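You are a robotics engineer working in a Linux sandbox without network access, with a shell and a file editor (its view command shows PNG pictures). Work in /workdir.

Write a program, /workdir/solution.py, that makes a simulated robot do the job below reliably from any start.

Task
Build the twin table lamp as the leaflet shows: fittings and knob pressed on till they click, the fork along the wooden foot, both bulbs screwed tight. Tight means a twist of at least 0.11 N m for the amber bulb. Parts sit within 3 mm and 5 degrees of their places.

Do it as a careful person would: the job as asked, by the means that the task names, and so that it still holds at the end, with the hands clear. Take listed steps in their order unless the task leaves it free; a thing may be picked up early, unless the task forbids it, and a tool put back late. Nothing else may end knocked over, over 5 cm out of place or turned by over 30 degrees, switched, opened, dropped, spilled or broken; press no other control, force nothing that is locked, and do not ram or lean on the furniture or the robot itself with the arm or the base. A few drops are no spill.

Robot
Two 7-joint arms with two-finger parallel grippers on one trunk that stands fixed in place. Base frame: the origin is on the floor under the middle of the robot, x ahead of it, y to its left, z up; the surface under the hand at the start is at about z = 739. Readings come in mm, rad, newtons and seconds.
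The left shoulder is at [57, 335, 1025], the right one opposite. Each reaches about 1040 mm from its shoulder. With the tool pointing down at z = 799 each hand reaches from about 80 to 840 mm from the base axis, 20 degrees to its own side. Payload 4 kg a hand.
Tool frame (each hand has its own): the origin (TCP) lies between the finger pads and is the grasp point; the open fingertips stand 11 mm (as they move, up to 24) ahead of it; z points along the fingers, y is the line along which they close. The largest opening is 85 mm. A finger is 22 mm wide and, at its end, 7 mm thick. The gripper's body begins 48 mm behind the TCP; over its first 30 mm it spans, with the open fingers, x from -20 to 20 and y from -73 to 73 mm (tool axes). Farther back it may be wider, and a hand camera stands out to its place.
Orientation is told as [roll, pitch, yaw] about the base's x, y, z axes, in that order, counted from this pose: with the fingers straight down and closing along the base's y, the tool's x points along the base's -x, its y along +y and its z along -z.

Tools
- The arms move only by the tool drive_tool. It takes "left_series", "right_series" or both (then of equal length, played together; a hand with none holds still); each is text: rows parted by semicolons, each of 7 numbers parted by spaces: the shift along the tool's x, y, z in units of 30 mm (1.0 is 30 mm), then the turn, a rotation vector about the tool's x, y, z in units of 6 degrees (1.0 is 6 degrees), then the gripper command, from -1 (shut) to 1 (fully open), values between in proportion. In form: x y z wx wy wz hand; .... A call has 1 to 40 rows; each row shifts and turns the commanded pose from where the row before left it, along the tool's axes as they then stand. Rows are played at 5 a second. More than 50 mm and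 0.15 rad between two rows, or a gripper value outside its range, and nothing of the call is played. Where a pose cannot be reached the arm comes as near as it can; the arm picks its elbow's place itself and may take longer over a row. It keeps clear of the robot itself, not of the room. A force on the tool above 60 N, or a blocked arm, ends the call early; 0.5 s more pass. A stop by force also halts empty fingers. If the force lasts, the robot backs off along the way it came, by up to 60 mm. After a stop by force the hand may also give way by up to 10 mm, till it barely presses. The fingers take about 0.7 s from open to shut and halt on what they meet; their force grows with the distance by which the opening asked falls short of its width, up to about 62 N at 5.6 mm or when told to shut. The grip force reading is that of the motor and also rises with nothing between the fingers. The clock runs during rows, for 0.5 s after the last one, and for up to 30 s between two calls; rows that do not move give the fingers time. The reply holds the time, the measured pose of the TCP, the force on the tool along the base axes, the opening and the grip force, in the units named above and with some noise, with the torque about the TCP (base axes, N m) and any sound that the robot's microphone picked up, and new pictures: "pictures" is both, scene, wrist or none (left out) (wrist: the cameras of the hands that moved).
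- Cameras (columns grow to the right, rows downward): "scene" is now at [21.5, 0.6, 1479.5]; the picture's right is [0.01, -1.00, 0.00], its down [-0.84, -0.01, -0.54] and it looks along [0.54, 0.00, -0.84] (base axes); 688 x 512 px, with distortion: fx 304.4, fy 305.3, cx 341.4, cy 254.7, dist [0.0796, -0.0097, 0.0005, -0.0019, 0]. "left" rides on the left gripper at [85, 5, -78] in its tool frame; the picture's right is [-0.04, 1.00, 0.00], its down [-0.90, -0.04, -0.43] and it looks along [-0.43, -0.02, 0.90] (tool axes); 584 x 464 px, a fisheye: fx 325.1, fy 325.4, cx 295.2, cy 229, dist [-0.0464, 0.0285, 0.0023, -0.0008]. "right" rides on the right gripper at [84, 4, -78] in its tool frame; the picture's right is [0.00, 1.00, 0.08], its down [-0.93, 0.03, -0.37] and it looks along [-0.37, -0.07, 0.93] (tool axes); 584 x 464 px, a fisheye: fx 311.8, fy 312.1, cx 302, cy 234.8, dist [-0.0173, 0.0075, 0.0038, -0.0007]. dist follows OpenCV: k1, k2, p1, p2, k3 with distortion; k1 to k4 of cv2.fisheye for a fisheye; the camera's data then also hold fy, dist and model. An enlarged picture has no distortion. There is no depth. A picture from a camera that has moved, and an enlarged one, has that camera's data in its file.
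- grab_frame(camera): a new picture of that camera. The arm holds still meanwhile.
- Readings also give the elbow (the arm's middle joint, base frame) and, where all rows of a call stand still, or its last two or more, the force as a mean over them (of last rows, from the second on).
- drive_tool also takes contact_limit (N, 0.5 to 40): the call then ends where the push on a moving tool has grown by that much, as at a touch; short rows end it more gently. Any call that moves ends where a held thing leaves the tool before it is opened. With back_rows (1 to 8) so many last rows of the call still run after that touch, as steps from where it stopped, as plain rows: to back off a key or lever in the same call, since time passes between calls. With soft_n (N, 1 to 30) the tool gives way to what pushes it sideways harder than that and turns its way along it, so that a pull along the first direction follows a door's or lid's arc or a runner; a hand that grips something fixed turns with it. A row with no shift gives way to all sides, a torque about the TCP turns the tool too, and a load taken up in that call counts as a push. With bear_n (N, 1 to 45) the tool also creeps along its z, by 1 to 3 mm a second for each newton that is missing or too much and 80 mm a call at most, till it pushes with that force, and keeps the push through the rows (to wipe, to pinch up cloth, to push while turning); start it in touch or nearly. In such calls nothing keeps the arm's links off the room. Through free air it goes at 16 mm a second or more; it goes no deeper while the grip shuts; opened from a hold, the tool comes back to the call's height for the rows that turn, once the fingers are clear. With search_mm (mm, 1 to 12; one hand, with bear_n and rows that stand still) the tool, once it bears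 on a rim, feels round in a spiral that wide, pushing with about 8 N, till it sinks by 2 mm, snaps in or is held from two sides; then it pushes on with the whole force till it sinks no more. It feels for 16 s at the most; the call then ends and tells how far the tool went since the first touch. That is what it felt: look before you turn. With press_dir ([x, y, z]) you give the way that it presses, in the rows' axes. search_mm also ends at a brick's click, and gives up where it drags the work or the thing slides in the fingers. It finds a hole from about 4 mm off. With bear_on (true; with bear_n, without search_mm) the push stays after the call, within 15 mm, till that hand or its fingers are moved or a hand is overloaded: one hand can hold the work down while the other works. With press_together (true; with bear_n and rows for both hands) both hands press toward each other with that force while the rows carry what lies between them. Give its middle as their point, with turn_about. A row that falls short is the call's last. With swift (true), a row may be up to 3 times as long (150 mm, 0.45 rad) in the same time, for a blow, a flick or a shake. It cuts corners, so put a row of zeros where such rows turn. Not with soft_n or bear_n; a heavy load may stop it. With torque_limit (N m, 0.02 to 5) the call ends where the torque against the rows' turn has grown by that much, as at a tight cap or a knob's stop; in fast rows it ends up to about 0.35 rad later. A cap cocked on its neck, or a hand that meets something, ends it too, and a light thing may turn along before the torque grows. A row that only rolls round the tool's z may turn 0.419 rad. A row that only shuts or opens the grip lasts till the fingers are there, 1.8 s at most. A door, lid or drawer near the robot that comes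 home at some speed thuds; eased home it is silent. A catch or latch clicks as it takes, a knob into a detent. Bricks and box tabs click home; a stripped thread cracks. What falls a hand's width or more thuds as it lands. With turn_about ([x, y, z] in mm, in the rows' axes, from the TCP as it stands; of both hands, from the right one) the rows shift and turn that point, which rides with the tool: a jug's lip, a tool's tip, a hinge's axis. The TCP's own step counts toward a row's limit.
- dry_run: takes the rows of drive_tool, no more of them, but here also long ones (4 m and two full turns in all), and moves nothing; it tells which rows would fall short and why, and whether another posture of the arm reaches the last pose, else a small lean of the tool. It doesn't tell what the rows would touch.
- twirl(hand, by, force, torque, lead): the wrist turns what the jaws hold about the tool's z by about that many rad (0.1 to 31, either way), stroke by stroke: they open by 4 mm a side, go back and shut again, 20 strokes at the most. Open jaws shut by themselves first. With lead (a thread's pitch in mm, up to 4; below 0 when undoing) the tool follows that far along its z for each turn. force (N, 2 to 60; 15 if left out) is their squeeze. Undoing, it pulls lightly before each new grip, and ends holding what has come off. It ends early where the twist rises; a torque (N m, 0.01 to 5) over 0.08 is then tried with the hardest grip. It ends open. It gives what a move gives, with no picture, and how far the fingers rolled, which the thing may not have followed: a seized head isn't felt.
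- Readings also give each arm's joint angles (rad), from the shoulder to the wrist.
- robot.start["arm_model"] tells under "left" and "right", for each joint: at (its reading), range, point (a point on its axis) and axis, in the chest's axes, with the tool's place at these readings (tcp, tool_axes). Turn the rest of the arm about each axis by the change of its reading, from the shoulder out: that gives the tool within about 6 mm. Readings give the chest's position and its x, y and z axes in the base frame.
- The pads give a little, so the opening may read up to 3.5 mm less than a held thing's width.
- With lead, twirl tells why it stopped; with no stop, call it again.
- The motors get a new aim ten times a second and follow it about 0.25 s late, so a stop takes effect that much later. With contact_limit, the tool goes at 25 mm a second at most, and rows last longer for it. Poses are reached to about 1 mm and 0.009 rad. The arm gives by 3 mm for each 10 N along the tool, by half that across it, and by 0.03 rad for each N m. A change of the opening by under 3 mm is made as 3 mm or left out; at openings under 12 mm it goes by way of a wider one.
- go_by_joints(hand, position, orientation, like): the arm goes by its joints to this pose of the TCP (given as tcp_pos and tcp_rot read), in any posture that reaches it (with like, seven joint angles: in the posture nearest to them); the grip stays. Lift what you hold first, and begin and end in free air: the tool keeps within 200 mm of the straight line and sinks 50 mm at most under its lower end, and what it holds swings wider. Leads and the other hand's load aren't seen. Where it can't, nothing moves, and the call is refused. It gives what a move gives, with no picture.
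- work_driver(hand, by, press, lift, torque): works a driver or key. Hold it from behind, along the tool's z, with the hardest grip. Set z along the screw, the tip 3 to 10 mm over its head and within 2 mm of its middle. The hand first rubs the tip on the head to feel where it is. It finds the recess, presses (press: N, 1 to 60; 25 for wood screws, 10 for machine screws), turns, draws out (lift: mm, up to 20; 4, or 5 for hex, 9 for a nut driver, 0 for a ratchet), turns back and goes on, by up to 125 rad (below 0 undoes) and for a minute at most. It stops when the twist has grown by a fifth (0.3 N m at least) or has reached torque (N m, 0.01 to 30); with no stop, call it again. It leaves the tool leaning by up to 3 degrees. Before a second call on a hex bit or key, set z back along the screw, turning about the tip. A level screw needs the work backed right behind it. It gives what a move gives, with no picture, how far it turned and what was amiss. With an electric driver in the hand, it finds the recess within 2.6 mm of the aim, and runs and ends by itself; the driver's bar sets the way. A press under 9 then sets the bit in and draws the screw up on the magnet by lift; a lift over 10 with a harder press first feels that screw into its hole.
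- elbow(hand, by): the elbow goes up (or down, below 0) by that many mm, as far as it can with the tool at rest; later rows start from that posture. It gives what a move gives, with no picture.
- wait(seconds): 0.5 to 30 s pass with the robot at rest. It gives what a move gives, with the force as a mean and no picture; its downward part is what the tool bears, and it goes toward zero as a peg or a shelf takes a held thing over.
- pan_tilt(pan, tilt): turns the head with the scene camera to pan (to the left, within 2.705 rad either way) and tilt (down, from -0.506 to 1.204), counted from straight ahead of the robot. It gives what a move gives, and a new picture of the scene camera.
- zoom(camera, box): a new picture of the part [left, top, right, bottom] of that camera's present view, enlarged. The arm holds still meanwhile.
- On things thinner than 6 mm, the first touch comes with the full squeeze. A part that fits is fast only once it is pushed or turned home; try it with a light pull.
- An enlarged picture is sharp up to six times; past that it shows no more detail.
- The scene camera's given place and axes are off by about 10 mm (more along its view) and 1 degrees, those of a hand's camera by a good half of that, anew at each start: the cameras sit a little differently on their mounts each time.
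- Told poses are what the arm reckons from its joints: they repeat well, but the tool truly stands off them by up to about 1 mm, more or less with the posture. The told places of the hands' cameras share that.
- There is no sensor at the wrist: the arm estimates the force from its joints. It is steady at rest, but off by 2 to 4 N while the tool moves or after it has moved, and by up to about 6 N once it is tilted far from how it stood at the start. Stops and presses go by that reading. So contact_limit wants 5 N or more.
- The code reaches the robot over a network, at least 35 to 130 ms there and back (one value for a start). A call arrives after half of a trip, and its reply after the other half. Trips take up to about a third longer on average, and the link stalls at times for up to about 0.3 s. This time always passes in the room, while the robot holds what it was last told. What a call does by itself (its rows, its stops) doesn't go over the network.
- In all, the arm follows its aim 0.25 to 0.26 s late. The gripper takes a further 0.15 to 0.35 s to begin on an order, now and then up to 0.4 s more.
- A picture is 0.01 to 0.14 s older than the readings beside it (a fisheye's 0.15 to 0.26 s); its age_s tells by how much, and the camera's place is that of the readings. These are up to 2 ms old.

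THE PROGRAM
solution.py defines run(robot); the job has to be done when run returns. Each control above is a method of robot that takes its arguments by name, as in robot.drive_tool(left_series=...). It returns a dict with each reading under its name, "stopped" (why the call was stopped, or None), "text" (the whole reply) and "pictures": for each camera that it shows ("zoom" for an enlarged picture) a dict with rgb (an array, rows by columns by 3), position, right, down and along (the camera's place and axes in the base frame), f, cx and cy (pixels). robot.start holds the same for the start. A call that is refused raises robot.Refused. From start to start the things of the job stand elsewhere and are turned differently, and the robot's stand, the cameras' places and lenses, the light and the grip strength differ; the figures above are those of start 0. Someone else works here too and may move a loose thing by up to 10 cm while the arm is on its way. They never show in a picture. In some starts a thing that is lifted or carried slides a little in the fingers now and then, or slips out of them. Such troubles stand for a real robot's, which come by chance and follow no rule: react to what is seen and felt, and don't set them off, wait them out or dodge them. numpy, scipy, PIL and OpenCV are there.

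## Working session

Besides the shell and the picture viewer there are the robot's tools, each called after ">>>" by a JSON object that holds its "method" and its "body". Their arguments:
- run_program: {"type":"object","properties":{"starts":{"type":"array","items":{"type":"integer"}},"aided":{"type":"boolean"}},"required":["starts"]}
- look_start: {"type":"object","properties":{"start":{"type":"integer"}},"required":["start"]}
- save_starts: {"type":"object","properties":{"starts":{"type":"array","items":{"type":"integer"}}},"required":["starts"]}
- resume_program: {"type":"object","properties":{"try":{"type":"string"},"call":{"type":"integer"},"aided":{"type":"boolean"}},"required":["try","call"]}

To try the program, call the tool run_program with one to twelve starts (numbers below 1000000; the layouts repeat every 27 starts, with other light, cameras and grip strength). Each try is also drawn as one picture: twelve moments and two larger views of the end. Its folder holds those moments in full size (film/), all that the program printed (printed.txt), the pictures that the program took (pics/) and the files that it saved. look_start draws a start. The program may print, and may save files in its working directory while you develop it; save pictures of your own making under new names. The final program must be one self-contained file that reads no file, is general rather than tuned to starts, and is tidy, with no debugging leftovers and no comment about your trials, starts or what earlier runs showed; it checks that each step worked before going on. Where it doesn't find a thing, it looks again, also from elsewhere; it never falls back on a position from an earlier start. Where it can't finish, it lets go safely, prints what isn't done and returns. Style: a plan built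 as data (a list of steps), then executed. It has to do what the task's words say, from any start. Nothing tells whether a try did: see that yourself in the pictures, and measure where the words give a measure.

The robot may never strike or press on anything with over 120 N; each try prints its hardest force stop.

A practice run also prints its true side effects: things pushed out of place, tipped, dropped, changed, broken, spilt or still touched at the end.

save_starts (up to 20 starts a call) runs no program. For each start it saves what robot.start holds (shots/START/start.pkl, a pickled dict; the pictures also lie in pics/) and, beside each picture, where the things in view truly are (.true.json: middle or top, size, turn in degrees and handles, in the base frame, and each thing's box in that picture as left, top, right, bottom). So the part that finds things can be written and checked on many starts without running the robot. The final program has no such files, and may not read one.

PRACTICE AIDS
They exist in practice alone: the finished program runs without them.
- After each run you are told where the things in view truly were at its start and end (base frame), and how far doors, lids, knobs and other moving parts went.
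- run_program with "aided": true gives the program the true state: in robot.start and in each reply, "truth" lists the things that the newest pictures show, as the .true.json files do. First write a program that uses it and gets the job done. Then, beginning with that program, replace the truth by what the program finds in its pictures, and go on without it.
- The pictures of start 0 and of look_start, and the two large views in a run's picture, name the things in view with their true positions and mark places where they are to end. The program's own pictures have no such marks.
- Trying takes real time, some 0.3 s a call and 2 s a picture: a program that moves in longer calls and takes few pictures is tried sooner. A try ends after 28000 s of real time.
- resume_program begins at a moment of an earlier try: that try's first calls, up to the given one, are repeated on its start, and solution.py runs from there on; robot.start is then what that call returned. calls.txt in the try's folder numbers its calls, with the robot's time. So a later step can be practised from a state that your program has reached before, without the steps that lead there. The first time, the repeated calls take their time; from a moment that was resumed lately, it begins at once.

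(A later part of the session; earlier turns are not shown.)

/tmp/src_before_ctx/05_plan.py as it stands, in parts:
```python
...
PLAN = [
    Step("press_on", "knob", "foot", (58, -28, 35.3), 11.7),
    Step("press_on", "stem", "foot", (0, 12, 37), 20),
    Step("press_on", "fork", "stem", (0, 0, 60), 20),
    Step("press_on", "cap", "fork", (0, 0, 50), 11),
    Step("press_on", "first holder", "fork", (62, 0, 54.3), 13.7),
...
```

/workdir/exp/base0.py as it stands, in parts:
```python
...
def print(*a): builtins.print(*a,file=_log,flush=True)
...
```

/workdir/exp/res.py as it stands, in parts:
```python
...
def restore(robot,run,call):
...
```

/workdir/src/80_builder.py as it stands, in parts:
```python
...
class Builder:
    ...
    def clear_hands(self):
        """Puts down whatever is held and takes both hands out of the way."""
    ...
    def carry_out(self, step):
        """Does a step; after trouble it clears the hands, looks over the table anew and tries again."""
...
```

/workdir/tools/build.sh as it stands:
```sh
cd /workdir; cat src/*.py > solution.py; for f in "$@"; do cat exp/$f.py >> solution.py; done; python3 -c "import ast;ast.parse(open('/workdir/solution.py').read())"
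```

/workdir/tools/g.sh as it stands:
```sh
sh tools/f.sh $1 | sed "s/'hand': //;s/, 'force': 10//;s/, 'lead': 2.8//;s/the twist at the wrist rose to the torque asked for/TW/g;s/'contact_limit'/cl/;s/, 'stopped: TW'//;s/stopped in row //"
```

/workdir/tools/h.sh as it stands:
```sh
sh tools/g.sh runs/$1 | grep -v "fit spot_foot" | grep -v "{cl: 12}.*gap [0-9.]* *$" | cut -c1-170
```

```bash
cd /workdir && cat src/65_bench.py
```

```text
# ---------------------------------------------------------------- what is known of the table

HANDY = np.array([440, 0])  # where both arms reach best
STRAY = 112.0               # how far someone else may have moved a thing


@dataclass(eq=False)
class Part:
    kind: str
    shape: Shape
    pose: np.ndarray

    @property
    def middle(self):
        return apply(self.pose, self.shape.middle)

    @property
    def tilt(self):
        return np.degrees(angle(self.pose[:3, 2], Z))

    @property
    def has_heading(self):
        """Whether a turn about the vertical changes its looks."""
        return self.kind in ("foot", "fork") or 5 < self.tilt < 175

    def locate(self, guess, views, screens, rise):
        """Its pose by new pictures, near the guessed one and at most about rise higher or lower, and the merit."""
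        guesses = swivelled(self.shape, guess, Z, (0, -0.1, 0.1) if self.has_heading else (0,))
        rays = [unit(self.middle - view.eye) for view in views]
        if len(rays) == 1 and rays[0][2] > -0.2:  # seen from the side, its height shows but its distance does not
            axes = turn(Z * heading(rays[0]))
            moves = freedom(0.3, 4, 4, 0, 0, 0, axes=axes)
            return locate(self.shape, guesses, views, moves, screens, plane=axes[:3, 1:3].T)
        return locate(self.shape, guesses, views, freedom(4, 4, rise, 0, 0, 0.2 * self.has_heading), screens)


class Bench:
    """The lamp as far as it is built, the loose parts, and a map of everything else."""

    def __init__(self, foot, scale):
        self.table, self.scale = foot[2, 3], scale
        self.shapes = {kind: shape.scaled(scale) for kind, shape in SHAPES.items()}
        self.lamp = {"foot": Part("foot", self.shapes["foot"], foot)}
        self.loose = []
        self.clutter = self.corner = None

    def things(self, *without):
        return [(part.shape, part.pose) for part in [*self.lamp.values(), *self.loose] if part not in without]

    def seat(self, step, owner=None):
        """Where the step's part belongs, given the pose of the part that takes it."""
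        return (self.lamp[step.onto].pose if owner is None else owner) @ shift(np.array(step.seat) * self.scale)

    def in_seat(self, step, seat, views):
        """The pose of a part that stands in the seat, home or not, and the merit of that."""
        yaws = spaced(-0.35, 0.35, 0.07) if step.kind == "fork" else [0]
        guesses = [shift(Z * rise) @ seat @ turn(Z * yaw) for rise in spaced(0, min(step.depth, 20), 4) for yaw in yaws]
        moves = freedom(1, 1, 3, 0.05, 0.05, 0.1 * (step.kind == "fork"))
        pose, merit = locate(self.shapes[step.kind], guesses, views, moves, self.things(self.lamp.get(step.name)), 3)
        if step.kind != "shade":  # only a shade has the room to stand askew
            pose = shift([*seat[:2, 3], pose[2, 3]]) @ turn(Z * heading(pose[:3, 0]))
        return pose, merit

    def twist(self, pose):
        """By how much a fork in this pose is turned out of the foot's line."""
        return wrap(heading(pose[:3, 0]) - heading(self.lamp["foot"].pose[:3, 0]), np.pi)

    @property
    def lamp_points(self):
        return np.vstack([apply(part.pose, part.shape.skin(7)[0]) for part in self.lamp.values()])

    def lamp_gap(self, point):
        """How far a point lies from the lamp, as seen from above."""
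        return length((self.lamp_points - point)[:, :2]).min()

    @property
    def riders(self):
        """The loose parts that lie on the lamp."""
        return [part for part in self.loose
                if self.lamp_gap(part.middle) < 8 and part.shape.lowest(part.pose) > self.table + 20]

    @property
    def crown(self):
        """The fork and all that it carries."""
        return [part for name, part in self.lamp.items() if name not in ("foot", "knob", "stem")]

    def follow(self, parts, pivots, views, screens=()):
        """Finds how a group of parts has turned about one of the pivots; returns the merit."""
        anchor = parts[0].pose
        group = joined((part.shape, inverse(anchor) @ part.pose) for part in parts)
        guesses = [turn(Z * by, pivot.middle) @ anchor for pivot in pivots for by in spaced(-0.6, 0.6, 0.06)]
        pose, merit = locate(group, guesses, views, freedom(3, 3, 0, 0, 0, 0.1), screens, span=9)
        if merit > CREDIBLE:
            self.move(parts, pose @ inverse(anchor))
        return merit

    def follow_lamp(self, views):
        """Finds how fork and foot have turned about the stem or a holder; tells whether both were found."""
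        crown, stem = self.crown, self.lamp["stem"]
        base = [part for part in self.lamp.values() if part not in crown]
        merit = self.follow(crown, [stem, *(part for part in crown if part.kind == "holder")], views)
        self.move(base, shift((self.lamp["fork"].pose - stem.pose)[:3, 3] * [1, 1, 0]))
        return min(merit, self.follow(base, [stem], views, self.things(*base))) > CREDIBLE

    def fit_foot(self, guess, views):
        foot = self.lamp["foot"]
        screens = [(shape, guess @ inverse(foot.pose) @ at) for shape, at in self.things(foot, *self.loose)]
        return foot.locate(guess, views, screens, 0)

    def spot_foot(self, view):
        """The foot's pose by one picture from afar, where it was or up to a hand's width away, and the merit."""
        foot = self.lamp["foot"]
        fits = [self.fit_foot(foot.pose, [view])]
        if fits[0][1] < 0.68:
            shifts = grid(*[spaced(-STRAY, STRAY, 4)] * 2, [0])
            poses = swivelled(foot.shape, foot.pose, Z, spaced(-0.24, 0.24, 0.08))
            guess, _ = best_of(best_shift(foot.shape, pose, [view], shifts, 3) for pose in poses)
            fits.append(self.fit_foot(guess, [view]))
        pose, merit = best_of(fits)
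        return pose, merit * (in_sight(apply(pose, foot.shape.skin(15)[0]), view, ()).mean() > 0.4)

    def find_lamp(self, volume):
        """Looks for the lamp where it was, and else all over the table."""
        foot = self.lamp["foot"]

        def fit(guess):
            return self.fit_foot(guess, volume.views_of(apply(guess, 48 * Z)))

        pose, merit = fit(foot.pose)
        found = volume.find("foot", foot.shape, [])[0] if merit < 0.5 else None
        if found is not None:
            guesses = swivelled(foot.shape, shift(Z * (self.table - found[2, 3])) @ found, Z, (0, np.pi))
            pose, merit = best_of([(pose, merit), *map(fit, guesses)])
        if merit < CREDIBLE:
            raise Trouble("the foot is not to be seen")
        self.move_lamp(pose @ inverse(foot.pose))
        if self.crown:
            self.follow(self.crown, [self.lamp["stem"]], volume.views_of(self.lamp["fork"].middle))

    @staticmethod
    def move(parts, motion):
        for part in parts:
            part.pose = motion @ part.pose

    def move_lamp(self, motion):
        self.move([*self.lamp.values(), *self.riders], motion)

    def update(self, volume, step):
        """Takes stock anew; the step is the one that is under way."""
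        self.find_lamp(volume)
        if step.onto:
            seat = self.seat(step)
            pose, merit = self.in_seat(step, seat, volume.views_of(apply(seat, self.shapes[step.kind].middle)))
            self.lamp.pop(step.name, None)
            if merit > CREDIBLE:
                self.lamp[step.name] = Part(step.kind, self.shapes[step.kind], pose)
        self.find_loose(volume)
        self.map_clutter(volume)

    def find_loose(self, volume):
        self.loose = []
        wanted = [step.kind for step in PLAN if step.onto and step.name not in self.lamp]
        for kind in sorted(wanted, key=list(REST_TILTS).index):
            shape = self.shapes[kind]
            pose, merit = volume.find(kind, shape, self.things())
            if merit > CREDIBLE:
                above = shape.lowest(pose) - self.table
                self.loose.append(Part(kind, shape, shift(-Z * above * (above < 5)) @ pose))

    def map_clutter(self, volume):
        """Maps how far each place is from whatever is no part of the lamp."""
        heights, self.corner = volume.heights(), volume.corner
        for part in [*self.lamp.values(), *self.loose]:
            cells = np.round((apply(part.pose, part.shape.skin(3)[0]) - self.corner)[:, 1::-1] / Volume.CELL)
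            outside = cv2.fillConvexPoly(np.ones(heights.shape, np.uint8), cv2.convexHull(cells.astype(np.int32)), 0)
            ground = max(part.shape.lowest(part.pose) - self.table - 2, 0)
            margin = 45 if ground > 5 and part in self.loose and part.kind != "fork" else 8
            under = ndimage.distance_transform_edt(outside) * Volume.CELL < margin
            heights[under] = np.minimum(heights[under], ground)
        levels = np.arange(64, dtype=np.float32)[:, None, None]
        free = np.uint8((levels + 0.5) * Volume.CELL > np.minimum(heights, 285))
        flat = np.minimum([cv2.distanceTransform(layer, cv2.DIST_L2, 0) for layer in free], 1000) ** 2
        squares = np.dstack([(flat + (levels - level) ** 2).min(0) for level in levels])
        self.clutter = (np.sqrt(squares) - 0.5) * Volume.CELL

    def clutter_distance(self, points):
        return ndimage.map_coordinates(self.clutter, ((points - self.corner) / Volume.CELL).T, order=1, mode="nearest")

    def room(self, points, *without):
        """How far the points lie from the clutter and from all parts but the given ones."""
        return np.min([self.clutter_distance(points),
                       *(shape.distance(apply(inverse(pose), points)) for shape, pose in self.things(*without))], 0)

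    def crowds(self, part, within):
        """Whether the lamp stands that near to a part on the table."""
        return self.lamp_gap(part.middle) < within and part not in self.riders

    @property
    def homeward(self):
        """The slide that would take the lamp to where both arms reach best."""
        return np.array([*HANDY - self.lamp["foot"].middle[:2], 0])

    def better_stand(self, crowded):
        """The first straight slide on the lamp's way toward the robot and away from the crowded parts, or None."""
        steps, points = spaced(-200, 200, 10), self.lamp_points[::3]
        slides, moving = grid(steps, steps, [0]), [*self.lamp.values(), *self.riders]
        room = np.array([self.room(points + slide, *moving).min() for slide in slides])
        free = room > min(room[length(slides).argmin()] - 1, 7)
        gaps = [min([110, *(length((points + slide - part.middle)[:, :2]).min() for part in crowded)])
                for slide in slides]
        worth = np.where(free, gaps - length(slides - self.homeward) / 3, -np.inf)
        for _ in steps:
            worth[free] = np.maximum(worth, ndimage.maximum_filter(worth.reshape(len(steps), -1), 3).ravel() - 1)[free]
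        straight = [(slide, value) for slide, value in zip(slides, worth) if length(slide) < 65
                    and all(free[length(slides - share * slide).argmin()] for share in spaced(0, 1, 0.15))]
        best = best_of(straight)[0]
        return best if best.any() else None

    def free_spots(self, part):
        """Roomy places on the table within easy reach of both arms, best first."""
        spots = grid(spaced(320, 620, 15), spaced(-300, 300, 15), [self.table + 10])
        room = self.room(spots, part)
        worth = np.minimum(room - part.shape.radius, 80) - length(spots[:, :2] - HANDY) / 8
        worth[room < part.shape.radius + 10] = -np.inf
        for _ in range(3):
            if np.isfinite(worth.max()):
                best = spots[worth.argmax()]
                worth[length(spots - best) < 120] = -np.inf
                yield best

    def at_rest(self, part, pose):
        """The pose on the table into which the part settles from the given one."""
        tilt = angle(pose[:3, 2], Z)
        rest = min(np.radians(table_tilts(part.kind)), key=lambda rest: abs(rest - tilt))
        pose = turn(unit(swing(Z, pose[:3, 2])) * (rest - tilt), apply(pose, part.shape.middle)) @ pose
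        return shift(Z * (self.table - part.shape.lowest(pose))) @ pose

    def resting_poses(self, part):
        """Sets of poses in which the part could be put down, best first: upright, or else lying across the table."""
        spots, any_way = list(self.free_spots(part)), ROUND[::2]
        across = [yaw for yaw in ROUND if abs(np.sin(yaw)) < 0.3]
        for tilt in table_tilts(part.kind):
            for yaws in (across, any_way) if 90 <= tilt < 180 else (any_way,):
                turns = [turn(Z * yaw) @ turn(X * np.radians(way)) for yaw in yaws for way in {tilt, -tilt}]
                aloft = shift(Z * 5 * (part.kind == "stem" and tilt > 0))  # the fingers are wider than a lying stem
                yield [aloft @ self.at_rest(part, shift(spot) @ turned @ shift(-part.shape.middle))
                       for spot in spots for turned in turns]
```

```bash
cd /workdir && cat src/70_planner.py; cat exp/dbg.py
```

```text
# ---------------------------------------------------------------- choosing grips and ways

@dataclass(frozen=True)
class Grip:
    """A zone on a part's axis where the fingers can pinch it."""
    width: float
    floor: float          # the fingertips reach down to this height on the part
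    heights: tuple        # the pinch point lies between these
    skew: float = 0.1     # how far the closing line may point along the axis
    across: bool = False  # the fingers must close along the part's y
    spare: float = 12.0   # how much wider than the part the fingers open
    aside: float = 0.0    # how far the zone stands off the part's axis, along its y
    cost: float = 0.0


GRIPS = {
    "foot": [Grip(27.5, 39, (47, 52), aside=12)],
    "knob": [Grip(28, 4.5, (9, 16))],
    "stem": [Grip(19.8, 56, (60, 75)), Grip(19.8, 22, (33, 38), cost=3)],
    "fork": [Grip(27.5, 24, (30, 44), across=True), Grip(20, 50.5, (57, 62), cost=5), Grip(27.5, 0, (7, 7), cost=5)],
    "cap": [Grip(27, 4, (8, 15))],
    "holder": [Grip(28, 28, (36, 45)), Grip(20, 0, (1, 1), cost=3)],
    "bulb": [Grip(36, 40, (40, 40), skew=0.5), Grip(36, 40, (40, 40), skew=0.72, spare=8, cost=6)],
    "shade": [Grip(56, 48, (50, 66))],
}
BRIM = Grip(56, 0, (15, 15), spare=18)  # where a holder is steadied, well below the hand that turns its bulb
PAD_DEPTH, PAD_HALF_WIDTH = 8.5, 11.0  # the pinch point lies this far from a pad's end and from its sides
LIFT, HOVER = 32.0, 62.0


@dataclass(eq=False)
class Hold:
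    part: Part
    held: np.ndarray  # the part's pose in the tool frame
    width: float
    spare: float = 12.0

    @property
    def opening(self):
        return round(self.width + self.spare)

    def tool(self, pose):
        """The tool's pose that puts the part at this pose."""
        return pose @ inverse(self.held)

    def locate(self, tool, view):
        """The part's pose between the fingers, and the merit; it counts as having slid only if that fits far better."""
        kind, shape, thought, closing = self.part.kind, self.part.shape, tool @ self.held, tool[:3, 1]
        pinch, sideways = apply(tool, Z * (fingertip(self.width) - PAD_DEPTH)), np.cross(closing, thought[:3, 2])
        plane = [unit(np.cross(apply(thought, shape.middle) - view.eye, closing)), 0.4 * closing]
        swivel = 0.2 * (kind == "fork")
        moves = freedom(1.5, 1, 1.5, 0.01, 0.04, swivel / 6, axes=tool)
        guesses = swivelled(shape, thought, thought[:3, 2], spaced(-swivel, swivel, 0.05))
        pose, merit = locate(shape, guesses, [view], moves, span=4, plane=plane)
        for tilt, gain in [(0, 0)] if kind == "cap" else [(0.16, 0.06), (0.72, 0.1)]:  # a cap's outline shows no tilt
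            if merit < 0.57:
                roll = min(tilt, 0.24) * (kind == "bulb")
                guesses = [shift(-Z * sunk) @ turn(closing * by + sideways * aside, pinch) @ thought
                           for sunk, by, aside in grid([0, 6], spaced(-tilt, tilt, 0.08), spaced(-roll, roll, 0.16))]
                slid = locate(shape, guesses, [view], 2 * moves, span=8, plane=plane)
                pose, merit = slid if slid[1] > merit + gain else (pose, merit)
        return pose, merit


@dataclass
class Way:
    """How an arm takes a part up, and where it can then put it."""
    cost: float
    arm: Arm
    hold: Hold
    pick: np.ndarray
    place: np.ndarray = None


def by_cost(ways):
    return sorted((way for way in ways if np.isfinite(way.cost)), key=lambda way: way.cost)


def backed(tool, by):
    return tool @ shift(-Z * by)


def hover(arm, tool):
    """The pose from which the tool comes in, and to which it goes back."""
    return arm.raised(backed(tool, HOVER), backed(tool, HOVER)[2, 3])


class Planner:
    """Weighs poses and paths against the arms' reach and the things on the table."""

    def __init__(self, rig, bench):
        self.rig, self.bench = rig, bench
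        self.missed = []  # tool poses at which taking or putting down went wrong

    def clearances(self, arm, cloud, poses, without):
        """How near points that ride on the tool come to the table, the clutter, the other hand and each part."""
        points = np.vstack([apply(pose, cloud) for pose in poses])
        gaps = [points[:, 2].min() - self.bench.table, self.bench.clutter_distance(points).min()]
        hands = [(PALM, other.pose) for other in self.rig.arms if other is not arm]
        for shape, pose in hands + self.bench.things(without):
            near = points[length(points - apply(pose, shape.middle)) < shape.radius + 30]
            gaps.append(shape.distance(apply(inverse(pose), near)).min() if len(near) else 30)
        return np.array(gaps)

    def cost(self, arm, hold, tool, lift):
        """How bad it is to close or open the fingers at this pose, with the part going straight up or down by lift."""
        poses = [tool, backed(tool, LIFT), shift(Z * lift) @ tool, hover(arm, tool)]
        strain = max(arm.strain(pose) for pose in poses)
        if np.isinf(strain):
            return strain
        table, *gaps = self.clearances(arm, hand_points(hold.opening), poses, hold.part)
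        if min(table, gaps[0] + 4, *gaps[1:]) < 0:  # the map shows the clutter larger than it is
            return np.inf
        misses = sum(length((tool - pose)[:3, 3]) < 20 and abs(tool - pose)[:3, :3].max() < 0.3 for pose in self.missed)
        crowding = sum((max(0, 15 - gap) / 10) ** 2 + 2 * max(0, 4 - gap) + 20 * (gap < 0) for gap in gaps)
        return strain + 5 * misses + crowding

    def holds(self, part, grips, leans):
        """All ways in which fingers that close level can pinch the part, as (cost, hold, tool pose)."""
        scale, axis, ground = self.bench.scale, part.pose[:3, 2], part.shape.lowest(part.pose)
        for grip, yaw, lean in itertools.product(grips, ROUND, np.radians(leans)):
            closing = ring(np.array(heading(part.pose[:3, 0]) + yaw))
            if abs(closing @ axis) > grip.skew or grip.across and abs(closing @ part.pose[:3, 1]) < 0.99:
                continue
            ahead = apply(turn(closing * lean), -Z)
            side = np.cross(closing, ahead)
            height = grip.floor * scale - PAD_DEPTH * (ahead @ axis) + PAD_HALF_WIDTH * abs(side @ axis)
            pinch = apply(part.pose, Y * grip.aside * scale + Z * np.clip(height, *np.multiply(grip.heights, scale)))
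            pinch[2] = max(pinch[2], ground + 3 + PAD_DEPTH * np.cos(lean) + PAD_HALF_WIDTH * abs(np.sin(lean)))
            tool = backed(frame(side, closing, ahead, pinch), fingertip(grip.width * scale) - PAD_DEPTH)
            pose = part.pose if part.has_heading else part.pose @ turn(Z * yaw * np.sign(axis[2]))
            yield grip.cost + abs(lean) + 2 * lean ** 2 + 3 * abs(closing @ axis), \
                Hold(part, inverse(tool) @ pose, grip.width * scale, grip.spare), tool

    def picks(self, part, grips=(), leans=np.arange(-60, 61, 7.5), lift=LIFT):
        """Ways of taking hold of the part, best first; the leans of the tool are in degrees."""
        ways = []
        for cost, hold, tool in self.holds(part, grips or GRIPS[part.kind], leans):
            if part.shape.distance(apply(inverse(hold.held), hand_points(hold.opening))).min() > 0.8:
                ways += [Way(cost + self.cost(arm, hold, tool, lift), arm, hold, tool) for arm in self.rig.arms]
        return by_cost(ways)

    def from_above(self, part, height, width, leans=(0,)):
        """Ways of bringing the fingertips down to a height on the part's axis, best first."""
        ways = []
        for arm, yaw, lean in itertools.product(self.rig.arms, ROUND, leans):
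            tool = tool_pose(part.pose[:3, 3] + Z * height, yaw, lean * np.cross(unit(part.middle - arm.shoulder), Z))
            tool = backed(tool, fingertip(width))
            hold = Hold(part, inverse(tool) @ part.pose, width)
            ways.append(Way(10 * lean + self.cost(arm, hold, tool, 0), arm, hold, tool))
        return by_cost(ways)

    def first_feasible(self, ways):
        """The first of the ways that the robot can follow, with no lift between pick and place; or None."""
        for way in ways[:30]:
            there = self.route(way.arm, way.arm.pose, hover(way.arm, way.pick), None)
            onward = [] if way.place is None else [way.place, hover(way.arm, way.place)]
            if there and way.arm.can_follow([*there, way.pick, *onward]):
                return way
        return None

    def slides(self, by):
        """Ways of taking the lamp by its middle and sliding it, best first: the lower the grip, the better."""
        ways = [way for part in self.bench.lamp.values() if part.kind in ("foot", "stem", "fork", "cap")
                for way in self.picks(part, leans=np.arange(-70, 71, 10), lift=0)]
        self.bench.move_lamp(shift(by))
        for way in ways:
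            way.place = shift(by) @ way.pick
            way.cost += self.cost(way.arm, way.hold, way.place, 0) + (way.pick[2, 3] - self.bench.table) / 6
        self.bench.move_lamp(shift(-by))
        return by_cost(ways)

    def placings(self, way, goals, lift, most_lean):
        """The way, carried on to each of the part's goal poses that suits it, best first."""
        arm, hold, ways = way.arm, way.hold, []
        end_on = max(0, 0.9 - angle(apply(inverse(hold.held), arm.mount[:3, 3]) - hold.part.shape.middle, Z))
        for tool in map(hold.tool, goals):
            lean = angle(tool[:3, 2], -Z)
            if lean < most_lean:
                cost = 2 * lean + 2 * lean ** 2 + end_on * (10 if hold.part.kind == "bulb" else 1)
                ways.append(Way(way.cost + cost + self.cost(arm, hold, tool, lift), arm, hold, way.pick, tool))
        return by_cost(ways)

    def transfer(self, picks, goals, lift, most_lean):
        """The best way from one of the picks to one of the goals that the robot can follow, or None."""
        ways = []
        for pick in picks:
            if len(ways) > 8 and pick.cost > ways[8].cost:
                break
            ways = by_cost(ways + self.placings(pick, goals, lift, most_lean)[:2])
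        for way in ways[:20]:
            arm, lifted, above = way.arm, shift(Z * LIFT) @ way.pick, shift(Z * lift) @ way.place
            there = self.route(arm, arm.pose, hover(arm, way.pick), None)
            onward = there and self.route(arm, lifted, above, way.hold)
            if onward and arm.can_follow([*there, way.pick, lifted, *onward, way.place]):
                return way
        return None

    def detour(self, picks):
        """The best way of bringing one of the parts to a better place on the table, given their picks; or None."""
        ways = [(self.transfer(picks[part], goals, LIFT, 1.2), rank)
                for part in picks for rank, goals in enumerate(self.bench.resting_poses(part))]
        return best_of([(None, -np.inf), *((way, -way.cost - 15 * rank) for way, rank in ways if way)])[0]

    def cloud(self, hold):
        """Points on the hand and on what it holds."""
        if hold is None:
            return hand_points(WIDEST)
        return np.vstack([hand_points(round(hold.width)), apply(hold.held, hold.part.shape.skin(5)[0])])

    def is_roomy(self, arm, pose):
        return self.clearances(arm, self.cloud(None), [pose], None).min() > 25

    def is_near_lamp(self, arm, pose):
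        """Whether the lamp, if it is moved, can be in the way of the hand at this pose."""
        points, foot = apply(pose, self.cloud(arm.hold)), self.bench.lamp["foot"]
        low = points[points[:, 2] < self.bench.lamp_points[:, 2].max() + 10]
        return bool((length((low - foot.middle)[:, :2]) < foot.shape.radius + STRAY).any())

    def route(self, arm, start, end, hold, least_margin=6):
        """Waypoints from start to end, over the loose things and if possible over the lamp; None if there are none."""
        cloud, load = self.cloud(hold), hold and hold.part
        at_ends = self.clearances(arm, cloud, [start, end], load)
        floors = self.bench.table + np.arange(115, 330, 35)
        over_lamp = max(self.bench.lamp_points[:, 2].max() + 26, floors[0])
        for margin, floor in itertools.product(sorted({20, 6, least_margin})[::-1], (over_lamp, *floors)):
            up, down = (arm.climb(pose, floor - apply(pose, cloud)[:, 2].min()) for pose in (start, end))
            corners = up + down[::-1]
            poses = arm.path([start, *corners, end], 15, 0.12)
            if margin > 6 and np.isinf(sum(map(arm.strain, corners))) or not all(map(arm.reaches, poses[2:])):
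                continue
            if (self.clearances(arm, cloud, poses, load) > np.minimum(at_ends - 3, margin)).all():
                return [*corners, end]
        return None

    def vantage(self, arm, above, mouth):
        """A pose near the given one from which the camera sees the mouth of a seat past the held part."""
        hold, rim = arm.hold, mouth + 14 * ring(ROUND)
        options = []
        for share, aside, rise in itertools.product((0.25, 0.5, 0.75, 1), (-45, 0, 45), (0, 20, 50, 90)):
            pose = shift(share * (mouth - (above @ arm.mount)[:3, 3]) * [1, 1, 0]) @ above @ shift(Y * aside)
            pose = arm.raised(pose, pose[2, 3] + rise)
            camera = pose @ arm.mount
            ray, back = mouth - camera[:3, 3], inverse(pose @ hold.held)
            line = arm.line(above, pose, 10, 1)
            if (np.isfinite(arm.strain(pose)) and angle(ray, camera[:3, 2]) < 0.5 and length(ray) > 100
                    and self.clearances(arm, self.cloud(hold), line, hold.part).min() > 6):
                hidden = hold.part.shape.hides(apply(back, rim), apply(back, camera[:3, 3])).mean()
                options.append((pose, -2 * hidden - angle(ray, -Z) - abs(rise - 20) / 200 - abs(aside) / 300))
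        ranked = (pose for pose, _ in sorted(options, key=lambda option: -option[1]))
        return next((pose for pose in ranked if self.route(arm, arm.pose, pose, hold)), above)




# ================================================================ DEBUG (not part of the final file)
import pickle, sys, time, traceback
from PIL import Image
np.set_printoptions(precision=1,suppress=True,linewidth=200)
_log=open('log.txt','w')
def log(*a): print(re.sub(r' +',' ',' '.join(map(str,a))).replace('[ ','['),file=_log,flush=True)
_call=Rig.call
_n=[0]
def call(self,name,**kw):
    _n[0]+=1
    r=_call(self,name,**kw)
    h='left' if 'left_series' in kw or kw.get('hand')=='left' or kw.get('camera')=='left' else 'right'
    extra=[l for l in r['text'].split('\n') if not re.match(r'(left_|right_|chest|stopped in|head pan|time:|.*times; it has|(left|right) joints allow)',l)]
    o={k:v for k,v in kw.items() if 'series' not in k and k!='press_dir'}
    A=self.arms[h=='right']
    if name=='zoom':
        p=r['pictures']['zoom'];Image.fromarray(p['rgb']).save(f'v{_n[0]:03d}.png',compress_level=1)
        pickle.dump(dict({k:v for k,v in p.items() if k!='rgb'},camera=kw['camera'],tool=A.pose,gap=A.gap,fix=A.lens.fix,tint=A.lens.table_tint,**(dict(head=(self.lens.fix,self.lens.table_tint),arms=[(a.pose,a.gap) for a in self.arms],lamp={k:(p.kind,p.pose) for k,p in _B[-1].lamp.items()},scale=_B[-1].scale) if kw['camera']=='scene' else {})),open(f'v{_n[0]:03d}.pkl','wb'))
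    elif name!='dry_run': log(f' #{_n[0]}',name.replace('drive_tool',''),h[0],o or '','t',r['time'],np.array(r[h+'_tcp_pos']),'F',np.array(r[h+'_ft_force']),'gap',r[h+'_finger_gap'],'J',np.array(r[h+'_joint angles']),(r['stopped'] or '').split('; the comm')[0].replace('the force on the tool changed by as much as was asked','TOUCH'),extra or '')
    else: log(f' #{_n[0]}',name,h[0],r['text'][:200].replace('\n',' '))
    return r
Rig.call=call
_pic=Arm.picture
def picture(self,rays):
    v=_pic(self,rays);v.n=_n[0];return v
Arm.picture=picture
_lk=Rig.look
def lk(self,*a):
    v=_lk(self,*a);v.n=_n[0];return v
Rig.look=lk
_locate=locate;_fits=[];_B=[]
def locate(shape,guesses,views,moves,screens=(),span=6.0,plane=(X,Y)):
    pose,merit=_locate(shape,guesses,views,moves,screens,span,plane)
    f=sys._getframe(1);who=f.f_code.co_name
    if who in('locate','in_seat'): who=f.f_back.f_code.co_name
    if who=='fit_foot': who=f.f_back.f_back.f_code.co_name
    if who!='apparent_pose':
        kind=([k for b in _B for k,s in b.shapes.items() if s is shape]+['?'])[0];g=guesses[0] if len(guesses)<8 else guesses[len(guesses)//(6 if who=='sight_load' and len(guesses)>20 else 2)]
        d=pose[:3,3]-g[:3,3];rv=np.degrees(rotation_vector(pose@inverse(g)))
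        if who=='sight_load': R=f.f_locals['tool'][:3,:3];d=d@R;rv=rv@R
        log('fit',who,kind,[v.n for v in views][:2],'d',d,'rot',rv,f'm {merit:.2f}')
        _fits.append((who,kind,[v.n for v in views],g,pose,merit));pickle.dump((_B[-1].scale,_fits),open('fits.pkl','wb'))
    return pose,merit
_init=Bench.__init__
def init(self,*a): _init(self,*a);_B.append(self);log('bench',self.lamp['foot'].pose[:3,3],round(self.scale,3))
Bench.__init__=init
_find=Volume.find
def find(self,kind,shape,screens):
    p,m=_find(self,kind,shape,screens)
    log('found',kind,*([] if p is None else [apply(p,shape.middle),round(np.degrees(angle(p[:3,2],Z)))]),f'{m:.2f}');return p,m
Volume.find=find
_mc=Bench.map_clutter
def mc(self,vol):
    _mc(self,vol);pickle.dump(dict(views=[v.n for v in vol.views],fix=[(v.lens.fix,v.lens.table_tint) for v in vol.views],scale=self.scale,table=self.table,heights=(self.clutter<0).sum(2).astype(np.uint8),lamp={k:(p.kind,p.pose) for k,p in self.lamp.items()},loose=[(p.kind,p.pose) for p in self.loose]),open(f'bench{_n[0]:03d}.pkl','wb'))
Bench.map_clutter=mc
_tr=Planner.transfer
def tr(self,picks,*a):
    w=_tr(self,picks,*a)
    log('way',len(picks),*([w.arm.hand,f'cost {w.cost:.1f} width {w.hold.width:.0f} lean',*(round(np.degrees(angle(t[:3,2],-Z))*np.sign(t[2,0]+1e-9)) for t in (w.pick,w.place)),w.pick[:3,3],w.place[:3,3]] if w else [None]));return w
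Planner.transfer=tr
_co=Builder.carry_out
def co(self,step):
    log('STEP',step.action,step.name,'call',_n[0],'cpu',round(time.process_time()));return _co(self,step)
Builder.carry_out=co
_ltg=Builder.left_to_go
def ltg(arm,seat):
    d=(arm.pose@arm.hold.held)[:3,3]-seat[:3,3]
    if getattr(ltg,'n',0)!=_n[0]: log('togo',d[2].round(1),'side',(d*[1,1,0])@arm.pose[:3,:2])
    ltg.n=_n[0];return _ltg(arm,seat)
Builder.left_to_go=staticmethod(ltg)
def _ti(self,*a): Exception.__init__(self,*a);log('TROUBLE',*a)
Trouble.__init__=_ti
_run=run
def run(robot):
    try: _run(robot)
    except Exception: log('CRASH',traceback.format_exc());raise
    import resource
    log('END cpu',round(time.process_time()),'rss',resource.getrusage(0).ru_maxrss//1000)
```

```bash
cd /workdir && cat > exp/e17.py <<'EOF'

def run(robot):
    b=restore(robot,'040_start17',662);B=b.bench
    print(list(B.lamp),[p.kind for p in B.loose])
    b.watchful=True
    print(b.carry_out(PLAN[3]),b.doubts);b.clear_hands()
EOF
sed -n 655,668p runs/040_start17/calls.txt | cut -c1-160; sh tools/build.sh dbg res e17; sh tools/h.sh 040_start17 | tail -40
```

```text
655 1348.0 s zoom
656 1352.2 s drive_tool
657 1352.2 s zoom
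658 1378.0 s drive_tool
659 1378.2 s dry_run
660 1383.2 s drive_tool
661 1383.3 s zoom
662 1387.3 s drive_tool
fit fit foot [439, 452] d [0.6 0.7 0. ] rot [0. 0. 0.3] m 0.49
fit fit foot [439, 452] d [0.9 1.2 0. ] rot [0. 0. 0.5] m 0.31
fit follow ? [452, 445] d [-2.4 -1.1 0. ] rot [0. 0. 1.2] m 0.64
fit update cap [452, 445] d [-0.3 1.7 7.1] rot [-2.1 1.7 0. ] m 0.56
fit sight cap [466] d [1.2 0.4 -0. ] rot [0. 0. 0.] m 0.39
 #469 l {cl: 8} t 969.1 [668.2 21.6 922.2] F [1.8 0.8 0. ] gap 0.0 16 (left hand): TOUCH 
 #471 l {'bear_n': 25} t 971.5 [668.7 21.8 921.1] F [-1.7 2.2 23.9] gap 0.0 
 #472 l {'bear_n': 35} t 973.2 [668.9 22. 920.9] F [-3.9 3.4 35. ] gap 0.0 
 #473 l {'bear_n': 45} t 975.0 [668.9 22.1 920.7] F [-5. 3.9 44.8] gap 0.0 
 #474 l {'bear_n': 45} t 976.7 [668.9 22.1 920.7] F [-5.2 4. 45.2] gap 0.0 
 #476 l {'bear_n': 1} t 980.2 [668.2 21.8 921.7] F [2.1 0.1 3.2] gap 0.0 
TROUBLE the cap has not clicked home
fit fit foot [510, 523] d [-0.2 -0.2 0. ] rot [0. 0. -0.2] m 0.50
fit fit foot [510, 523] d [0.5 0.5 0. ] rot [0. 0. 0.3] m 0.51
fit fit foot [510, 523] d [1. -0.2 0. ] rot [0. 0. 0.9] m 0.32
fit follow ? [523, 516] d [-0. -0.2 0. ] rot [0. 0. 0.1] m 0.60
fit update cap [523, 516] d [-1. 1.6 7.5] rot [-2.7 3.1 0. ] m 0.57
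fit sight cap [537] d [1.2 0.2 0. ] rot [0. 0. -0.] m 0.39
 #539 l {cl: 8} t 1120.8 [667.7 19.9 922.1] F [2.7 -0.5 0.2] gap 0.0 16 (left hand): TOUCH 
 #541 l {'bear_n': 25} t 1122.7 [668.1 20.4 921.4] F [-1.3 1. 23.6] gap 0.0 
 #542 l {'bear_n': 35} t 1124.5 [668.3 20.5 921.2] F [-3.6 1.9 34.6] gap 0.0 
 #543 l {'bear_n': 45} t 1126.2 [668.7 20.3 921.2] F [-6.4 3.1 44.3] gap 0.0 
 #544 l {'bear_n': 45} t 1128.0 [668.4 20.4 921.1] F [-6.4 3.2 45.3] gap 0.0 
 #546 l {'bear_n': 1} t 1131.5 [668.1 20.2 921.9] F [3. -0.1 2.5] gap 0.0 
TROUBLE the cap has not clicked home
fit fit foot [597, 591] d [-2.6 -3.5 0. ] rot [0. 0. 0.7] m 0.43
fit fit foot [597, 572] d [0.4 -2.8 0. ] rot [0. 0. 1.3] m 0.43
fit fit foot [597, 572] d [1.7 -3.1 0. ] rot [0. 0. -0.1] m 0.25
fit follow ? [591, 597] d [2.3 2.4 0. ] rot [0. 0. -0.6] m 0.58
fit update cap [559, 557] d [0.6 1.1 3. ] rot [-2.3 0.3 -0. ] m 0.50
fit sight cap [601] d [-0.8 2.3 -0. ] rot [0. 0. 0.] m 0.32
TROUBLE the cap is not where it was
fit fit foot [649, 647] d [1.1 2.2 0. ] rot [0. 0. -0.1] m 0.49
fit fit foot [649, 655] d [-0.9 -0.2 0. ] rot [0. 0. 0.2] m 0.48
fit fit foot [649, 655] d [1.1 1.7 0. ] rot [0. 0. 0.7] m 0.29
fit follow ? [655, 649] d [-0.7 -1.2 0. ] rot [0. 0. 0.1] m 0.64
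fit update cap [655, 647] d [1.4 1.3 5.1] rot [-6.4 -0.2 0. ] m 0.59
fit sight cap [661] d [0.4 0.9 0. ] rot [0. 0. 0.] m 0.38
TROUBLE the cap is not where it was
END cpu 226 rss 552
```

>>> {"method": "resume_program", "body": {"try": "040_start17", "call": 662}}

```text
start 17: the simulator could not run this start; take another
```

```bash
cd /workdir; ls -t runs | head -5; d=runs/$(ls -t runs | head -1); ls $d | head; tail -5 $d/log.txt 2>/dev/null | cut -c1-200; free -m; df -h /workdir | tail -1; ps aux --sort=-%cpu | head -5 | cut -c1-150
```

```text
040_start12
040_start15
040_start17
039_start17
039_start15
bench061.pkl
bench302.pkl
bench382.pkl
calls.txt
film
film.png
fits.pkl
log.txt
pics
printed.txt
 #685 r t 1555.1 [428.9 -11.4 1048. ] F [-1.4 -0.1 -2.2] gap 85.2 J [0.4 0.2 -0.4 1.7 0.1 0.8 -0.1] 
fit follow ? [686] d [-0.4 1. 0. ] rot [0. 0. -0.] m 0.68
fit follow ? [686] d [0.4 -0.2 0. ] rot [0. 0. 0.] m 0.84
 #687 r t 1561.3 [470.4 -560.4 1021.4] F [-2.3 1.8 -0.6] gap 85.2 J [-0.4 0.4 0.1 1.4 -0. 1.3 0.6] 
END cpu 156 rss 500
               total        used        free      shared  buff/cache   available
Mem:            3984         381        3614          13         227        3603
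Swap:              0           0           0
/dev/vda        252G   14G   68G  17% /
USER       PID %CPU %MEM    VSZ   RSS TTY      STAT START   TIME COMMAND
root        51  0.5  0.0      0     0 ?        S    07:44   4:18 [kswapd0]
root         1  0.4  0.3  67964 14860 ?        S<Ll 07:44   3:40 /process_api --firecracker-init --addr 0.0.0.0:2024 --max-ws-buffer-size 32768 --bloc
root     10033  0.3  0.0      0     0 ?        I    15:30   1:11 [kdamond.0]
```

```bash
cd /workdir && sh tools/build.sh dbg && awk 'length>120{print FILENAME": "FNR}' src/*.py
```

```text
(no output)
```

>>> {"method": "run_program", "body": {"starts": [44,71,41,42,39]}}

```text
start 44: the program ran to its end; ended at 1196 s after 517 calls; force stops 0; side effects: none; picture: runs/042_start44/film.png
truly, at the start (base frame, mm): wooden lamp foot middle [658.0, 18.0, 761.0], turned -87.0 degrees; drilled pipe shade middle [548.0, 236.0, 767.0], turned -77.0 degrees; drilled pipe shade middle [785.0, -91.0, 767.0], turned 117.0 degrees; black dimmer knob middle [646.0, 152.0, 743.0], turned 64.0 degrees; white stem pipe middle [634.0, 242.0, 772.0], turned -126.0 degrees; grey pipe fork middle [738.0, 239.0, 779.0], turned 22.0 degrees; red end cap middle [368.0, 86.0, 744.0], turned 167.0 degrees; black lamp holder middle [459.0, -95.0, 757.0], turned -51.0 degrees; amber bulb middle [786.0, -210.0, 748.0], turned -5.0 degrees; black lamp holder middle [484.0, 78.0, 757.0], turned -171.0 degrees; amber bulb middle [569.0, -50.0, 748.0], turned -38.0 degrees; blue gland nut middle [508.0, 360.0, 758.0], turned -95.0 degrees; white cable gland middle [556.0, 356.0, 754.0], turned -95.0 degrees; opal bulb middle [607.0, 351.0, 765.0], turned -95.0 degrees; drilled parts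 block middle [556.0, 356.0, 746.0], turned -95.0 degrees; four-hole block middle [646.0, -175.0, 744.0], turned -67.0 degrees
truly, at the end (base frame, mm): wooden lamp foot middle [630.0, 68.0, 761.0], turned -88.0 degrees; drilled pipe shade middle [642.0, 11.0, 924.0], turned -92.0 degrees; drilled pipe shade middle [639.0, 125.0, 924.0], turned 146.0 degrees; black dimmer knob middle [606.0, 13.0, 775.0], turned 33.0 degrees; white stem pipe middle [641.0, 68.0, 806.0], turned -140.0 degrees; grey pipe fork middle [641.0, 68.0, 857.0], turned -88.0 degrees; red end cap middle [641.0, 68.0, 881.0], turned -119.0 degrees; black lamp holder middle [639.0, 126.0, 898.0], turned -37.0 degrees; amber bulb middle [643.0, 11.0, 932.0], turned -20.0 degrees; black lamp holder middle [643.0, 11.0, 898.0], turned 172.0 degrees; amber bulb middle [639.0, 126.0, 932.0], turned 69.0 degrees; cream lamp holder middle [501.0, 432.0, 753.0], turned -73.0 degrees; slim shade jar middle [699.0, 534.0, 778.0], turned -103.0 degrees; blue gland nut middle [508.0, 360.0, 758.0], turned -95.0 degrees; silver reflector cone middle [637.0, 460.0, 751.0], turned 100.0 degrees; white cable gland middle [556.0, 356.0, 754.0], turned -95.0 degrees
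The lamp is built.

start 71: the program ran to its end; ended at 1285 s after 550 calls; force stops 0; side effects: none; picture: runs/042_start71/film.png
truly, at the start (base frame, mm): wooden lamp foot middle [658.0, 18.0, 761.0], turned -87.0 degrees; drilled pipe shade middle [548.0, 236.0, 767.0], turned -77.0 degrees; drilled pipe shade middle [785.0, -91.0, 767.0], turned 117.0 degrees; black dimmer knob middle [646.0, 152.0, 743.0], turned 64.0 degrees; white stem pipe middle [634.0, 242.0, 772.0], turned -126.0 degrees; grey pipe fork middle [738.0, 239.0, 779.0], turned 22.0 degrees; red end cap middle [368.0, 86.0, 744.0], turned 167.0 degrees; black lamp holder middle [459.0, -95.0, 757.0], turned -51.0 degrees; amber bulb middle [787.0, -210.0, 748.0], turned -5.0 degrees; black lamp holder middle [484.0, 78.0, 757.0], turned -171.0 degrees; amber bulb middle [569.0, -50.0, 748.0], turned -38.0 degrees; blue gland nut middle [508.0, 360.0, 758.0], turned -95.0 degrees; opal bulb middle [607.0, 351.0, 765.0], turned -95.0 degrees; white cable gland middle [556.0, 356.0, 754.0], turned -95.0 degrees; drilled parts block middle [556.0, 356.0, 746.0], turned -95.0 degrees; cream lamp holder middle [501.0, 432.0, 753.0], turned -73.0 degrees
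truly, at the end (base frame, mm): wooden lamp foot middle [580.0, 66.0, 761.0], turned -88.0 degrees; drilled pipe shade middle [594.0, 9.0, 924.0], turned -92.0 degrees; drilled pipe shade middle [589.0, 123.0, 924.0], turned 147.0 degrees; black dimmer knob middle [557.0, 11.0, 775.0], turned 33.0 degrees; white stem pipe middle [592.0, 66.0, 806.0], turned -141.0 degrees; grey pipe fork middle [592.0, 66.0, 857.0], turned -88.0 degrees; red end cap middle [592.0, 66.0, 881.0], turned -119.0 degrees; black lamp holder middle [594.0, 8.0, 898.0], turned -52.0 degrees; amber bulb middle [594.0, 8.0, 932.0], turned -20.0 degrees; black lamp holder middle [589.0, 124.0, 898.0], turned -171.0 degrees; amber bulb middle [589.0, 123.0, 932.0], turned -5.0 degrees; cream lamp holder middle [501.0, 432.0, 753.0], turned -73.0 degrees; slim shade jar middle [699.0, 534.0, 778.0], turned -103.0 degrees; blue gland nut middle [508.0, 360.0, 758.0], turned -95.0 degrees; silver reflector cone middle [637.0, 460.0, 751.0], turned 100.0 degrees; white cable gland middle [556.0, 356.0, 754.0], turned -95.0 degrees
The lamp is built.

start 41: the program ran to its end; ended at 1290 s after 541 calls; force stops 0; side effects: none; picture: runs/042_start41/film.png
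truly, at the start (base frame, mm): wooden lamp foot middle [652.0, -115.0, 772.0], turned -84.0 degrees; drilled pipe shade middle [733.0, 171.0, 779.0], turned 67.0 degrees; drilled pipe shade middle [643.0, 136.0, 779.0], turned 170.0 degrees; black dimmer knob middle [787.0, -165.0, 755.0], turned 93.0 degrees; white stem pipe middle [545.0, -3.0, 783.0], turned -90.0 degrees; grey pipe fork middle [808.0, -64.0, 796.0], turned 83.0 degrees; red end cap middle [630.0, 56.0, 756.0], turned -108.0 degrees; black lamp holder middle [581.0, -358.0, 769.0], turned 133.0 degrees; amber bulb middle [521.0, -173.0, 760.0], turned 9.0 degrees; black lamp holder middle [472.0, -74.0, 768.0], turned 43.0 degrees; amber bulb middle [793.0, -252.0, 759.0], turned -7.0 degrees; four-hole block middle [666.0, -319.0, 755.0], turned -138.0 degrees; blue gland nut middle [669.0, 266.0, 769.0], turned -111.0 degrees; cream lamp holder middle [618.0, 322.0, 765.0], turned -136.0 degrees; white cable gland middle [714.0, 249.0, 766.0], turned -111.0 degrees; drilled parts block middle [714.0, 249.0, 757.0], turned -111.0 degrees
truly, at the end (base frame, mm): wooden lamp foot middle [483.0, -45.0, 772.0], turned -84.0 degrees; drilled pipe shade middle [488.0, 13.0, 935.0], turned 7.0 degrees; drilled pipe shade middle [500.0, -102.0, 935.0], turned 139.0 degrees; black dimmer knob middle [463.0, -102.0, 787.0], turned -57.0 degrees; white stem pipe middle [494.0, -44.0, 818.0], turned -106.0 degrees; grey pipe fork middle [494.0, -44.0, 868.0], turned 96.0 degrees; red end cap middle [494.0, -44.0, 893.0], turned -64.0 degrees; black lamp holder middle [488.0, 13.0, 909.0], turned -136.0 degrees; amber bulb middle [488.0, 13.0, 944.0], turned -153.0 degrees; black lamp holder middle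 [500.0, -101.0, 909.0], turned 28.0 degrees; amber bulb middle [500.0, -101.0, 944.0], turned -2.0 degrees; cream lamp holder middle [618.0, 322.0, 765.0], turned -136.0 degrees; four-hole block middle [666.0, -319.0, 755.0], turned -138.0 degrees; blue gland nut middle [669.0, 266.0, 769.0], turned -111.0 degrees; silver reflector cone middle [725.0, 326.0, 761.0], turned 37.0 degrees; black lamp body middle [829.0, 659.0, 802.0], turned -101.0 degrees
The lamp is built.

start 42: the program ran to its end; ended at 1137 s after 518 calls; force stops 0; side effects: none; picture: runs/042_start42/film.png
truly, at the start (base frame, mm): wooden lamp foot middle [575.0, 91.0, 776.0], turned -100.0 degrees; drilled pipe shade middle [438.0, 147.0, 782.0], turned -162.0 degrees; drilled pipe shade middle [743.0, 337.0, 782.0], turned 154.0 degrees; black dimmer knob middle [686.0, 227.0, 757.0], turned 7.0 degrees; white stem pipe middle [527.0, 229.0, 787.0], turned -62.0 degrees; grey pipe fork middle [757.0, 156.0, 794.0], turned -122.0 degrees; red end cap middle [555.0, 374.0, 758.0], turned 50.0 degrees; black lamp holder middle [762.0, -99.0, 771.0], turned 123.0 degrees; amber bulb middle [478.0, -30.0, 762.0], turned -81.0 degrees; black lamp holder middle [665.0, -188.0, 771.0], turned -4.0 degrees; amber bulb middle [704.0, 39.0, 762.0], turned 70.0 degrees; blue gland nut middle [545.0, 426.0, 772.0], turned -88.0 degrees; white cable gland middle [595.0, 428.0, 768.0], turned -88.0 degrees; cream lamp holder middle [526.0, 515.0, 767.0], turned -98.0 degrees; drilled parts block middle [595.0, 428.0, 760.0], turned -88.0 degrees; opal bulb middle [648.0, 431.0, 780.0], turned -88.0 degrees
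truly, at the end (base frame, mm): wooden lamp foot middle [514.0, 70.0, 776.0], turned -100.0 degrees; drilled pipe shade middle [514.0, 10.0, 943.0], turned -179.0 degrees; drilled pipe shade middle [535.0, 126.0, 943.0], turned 75.0 degrees; black dimmer knob middle [478.0, 21.0, 790.0], turned -9.0 degrees; white stem pipe middle [526.0, 68.0, 822.0], turned -81.0 degrees; grey pipe fork middle [526.0, 68.0, 874.0], turned -100.0 degrees; red end cap middle [526.0, 68.0, 899.0], turned -102.0 degrees; black lamp holder middle [536.0, 126.0, 916.0], turned 153.0 degrees; amber bulb middle [515.0, 10.0, 951.0], turned -112.0 degrees; black lamp holder middle [515.0, 10.0, 916.0], turned 25.0 degrees; amber bulb middle [536.0, 126.0, 952.0], turned -88.0 degrees; cream lamp holder middle [526.0, 515.0, 767.0], turned -98.0 degrees; blue gland nut middle [545.0, 426.0, 772.0], turned -88.0 degrees; silver reflector cone middle [615.0, 522.0, 763.0], turned 78.0 degrees; white cable gland middle [595.0, 428.0, 768.0], turned -88.0 degrees; drilled parts block middle [595.0, 428.0, 760.0], turned -88.0 degrees
The lamp is built.

start 39: the program ran to its end; ended at 1249 s after 517 calls; force stops 0; side effects: none; picture: runs/042_start39/film.png
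truly, at the start (base frame, mm): wooden lamp foot middle [500.0, 25.0, 763.0], turned 71.0 degrees; drilled pipe shade middle [450.0, 248.0, 769.0], turned -46.0 degrees; drilled pipe shade middle [721.0, 243.0, 769.0], turned -34.0 degrees; black dimmer knob middle [542.0, -242.0, 744.0], turned 40.0 degrees; white stem pipe middle [584.0, 214.0, 774.0], turned -89.0 degrees; grey pipe fork middle [745.0, 91.0, 788.0], turned -103.0 degrees; red end cap middle [386.0, 135.0, 745.0], turned 111.0 degrees; black lamp holder middle [672.0, 117.0, 758.0], turned -125.0 degrees; amber bulb middle [745.0, -216.0, 749.0], turned -151.0 degrees; black lamp holder middle [525.0, -186.0, 758.0], turned 87.0 degrees; amber bulb middle [671.0, 22.0, 749.0], turned 116.0 degrees; four-hole block middle [642.0, -109.0, 744.0], turned -132.0 degrees; blue gland nut middle [557.0, 337.0, 759.0], turned -87.0 degrees; white cable gland middle [608.0, 340.0, 755.0], turned -87.0 degrees; cream lamp holder middle [519.0, 447.0, 754.0], turned -39.0 degrees; opal bulb middle [662.0, 343.0, 767.0], turned -87.0 degrees
truly, at the end (base frame, mm): wooden lamp foot middle [500.0, 25.0, 763.0], turned 71.0 degrees; drilled pipe shade middle [509.0, 86.0, 934.0], turned -61.0 degrees; drilled pipe shade middle [469.0, -28.0, 935.0], turned -19.0 degrees; black dimmer knob middle [545.0, 70.0, 778.0], turned 130.0 degrees; white stem pipe middle [489.0, 29.0, 810.0], turned -104.0 degrees; grey pipe fork middle [489.0, 29.0, 864.0], turned -109.0 degrees; red end cap middle [489.0, 29.0, 890.0], turned 96.0 degrees; black lamp holder middle [509.0, 87.0, 907.0], turned -139.0 degrees; amber bulb middle [469.0, -28.0, 944.0], turned 106.0 degrees; black lamp holder middle [469.0, -28.0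, 907.0], turned 102.0 degrees; amber bulb middle [509.0, 87.0, 943.0], turned 99.0 degrees; cream lamp holder middle [519.0, 447.0, 754.0], turned -39.0 degrees; blue gland nut middle [557.0, 337.0, 759.0], turned -87.0 degrees; slim shade jar middle [748.0, 537.0, 781.0], turned -83.0 degrees; white cable gland middle [608.0, 340.0, 755.0], turned -87.0 degrees; silver reflector cone middle [696.0, 439.0, 751.0], turned 90.0 degrees
The lamp is built.
```

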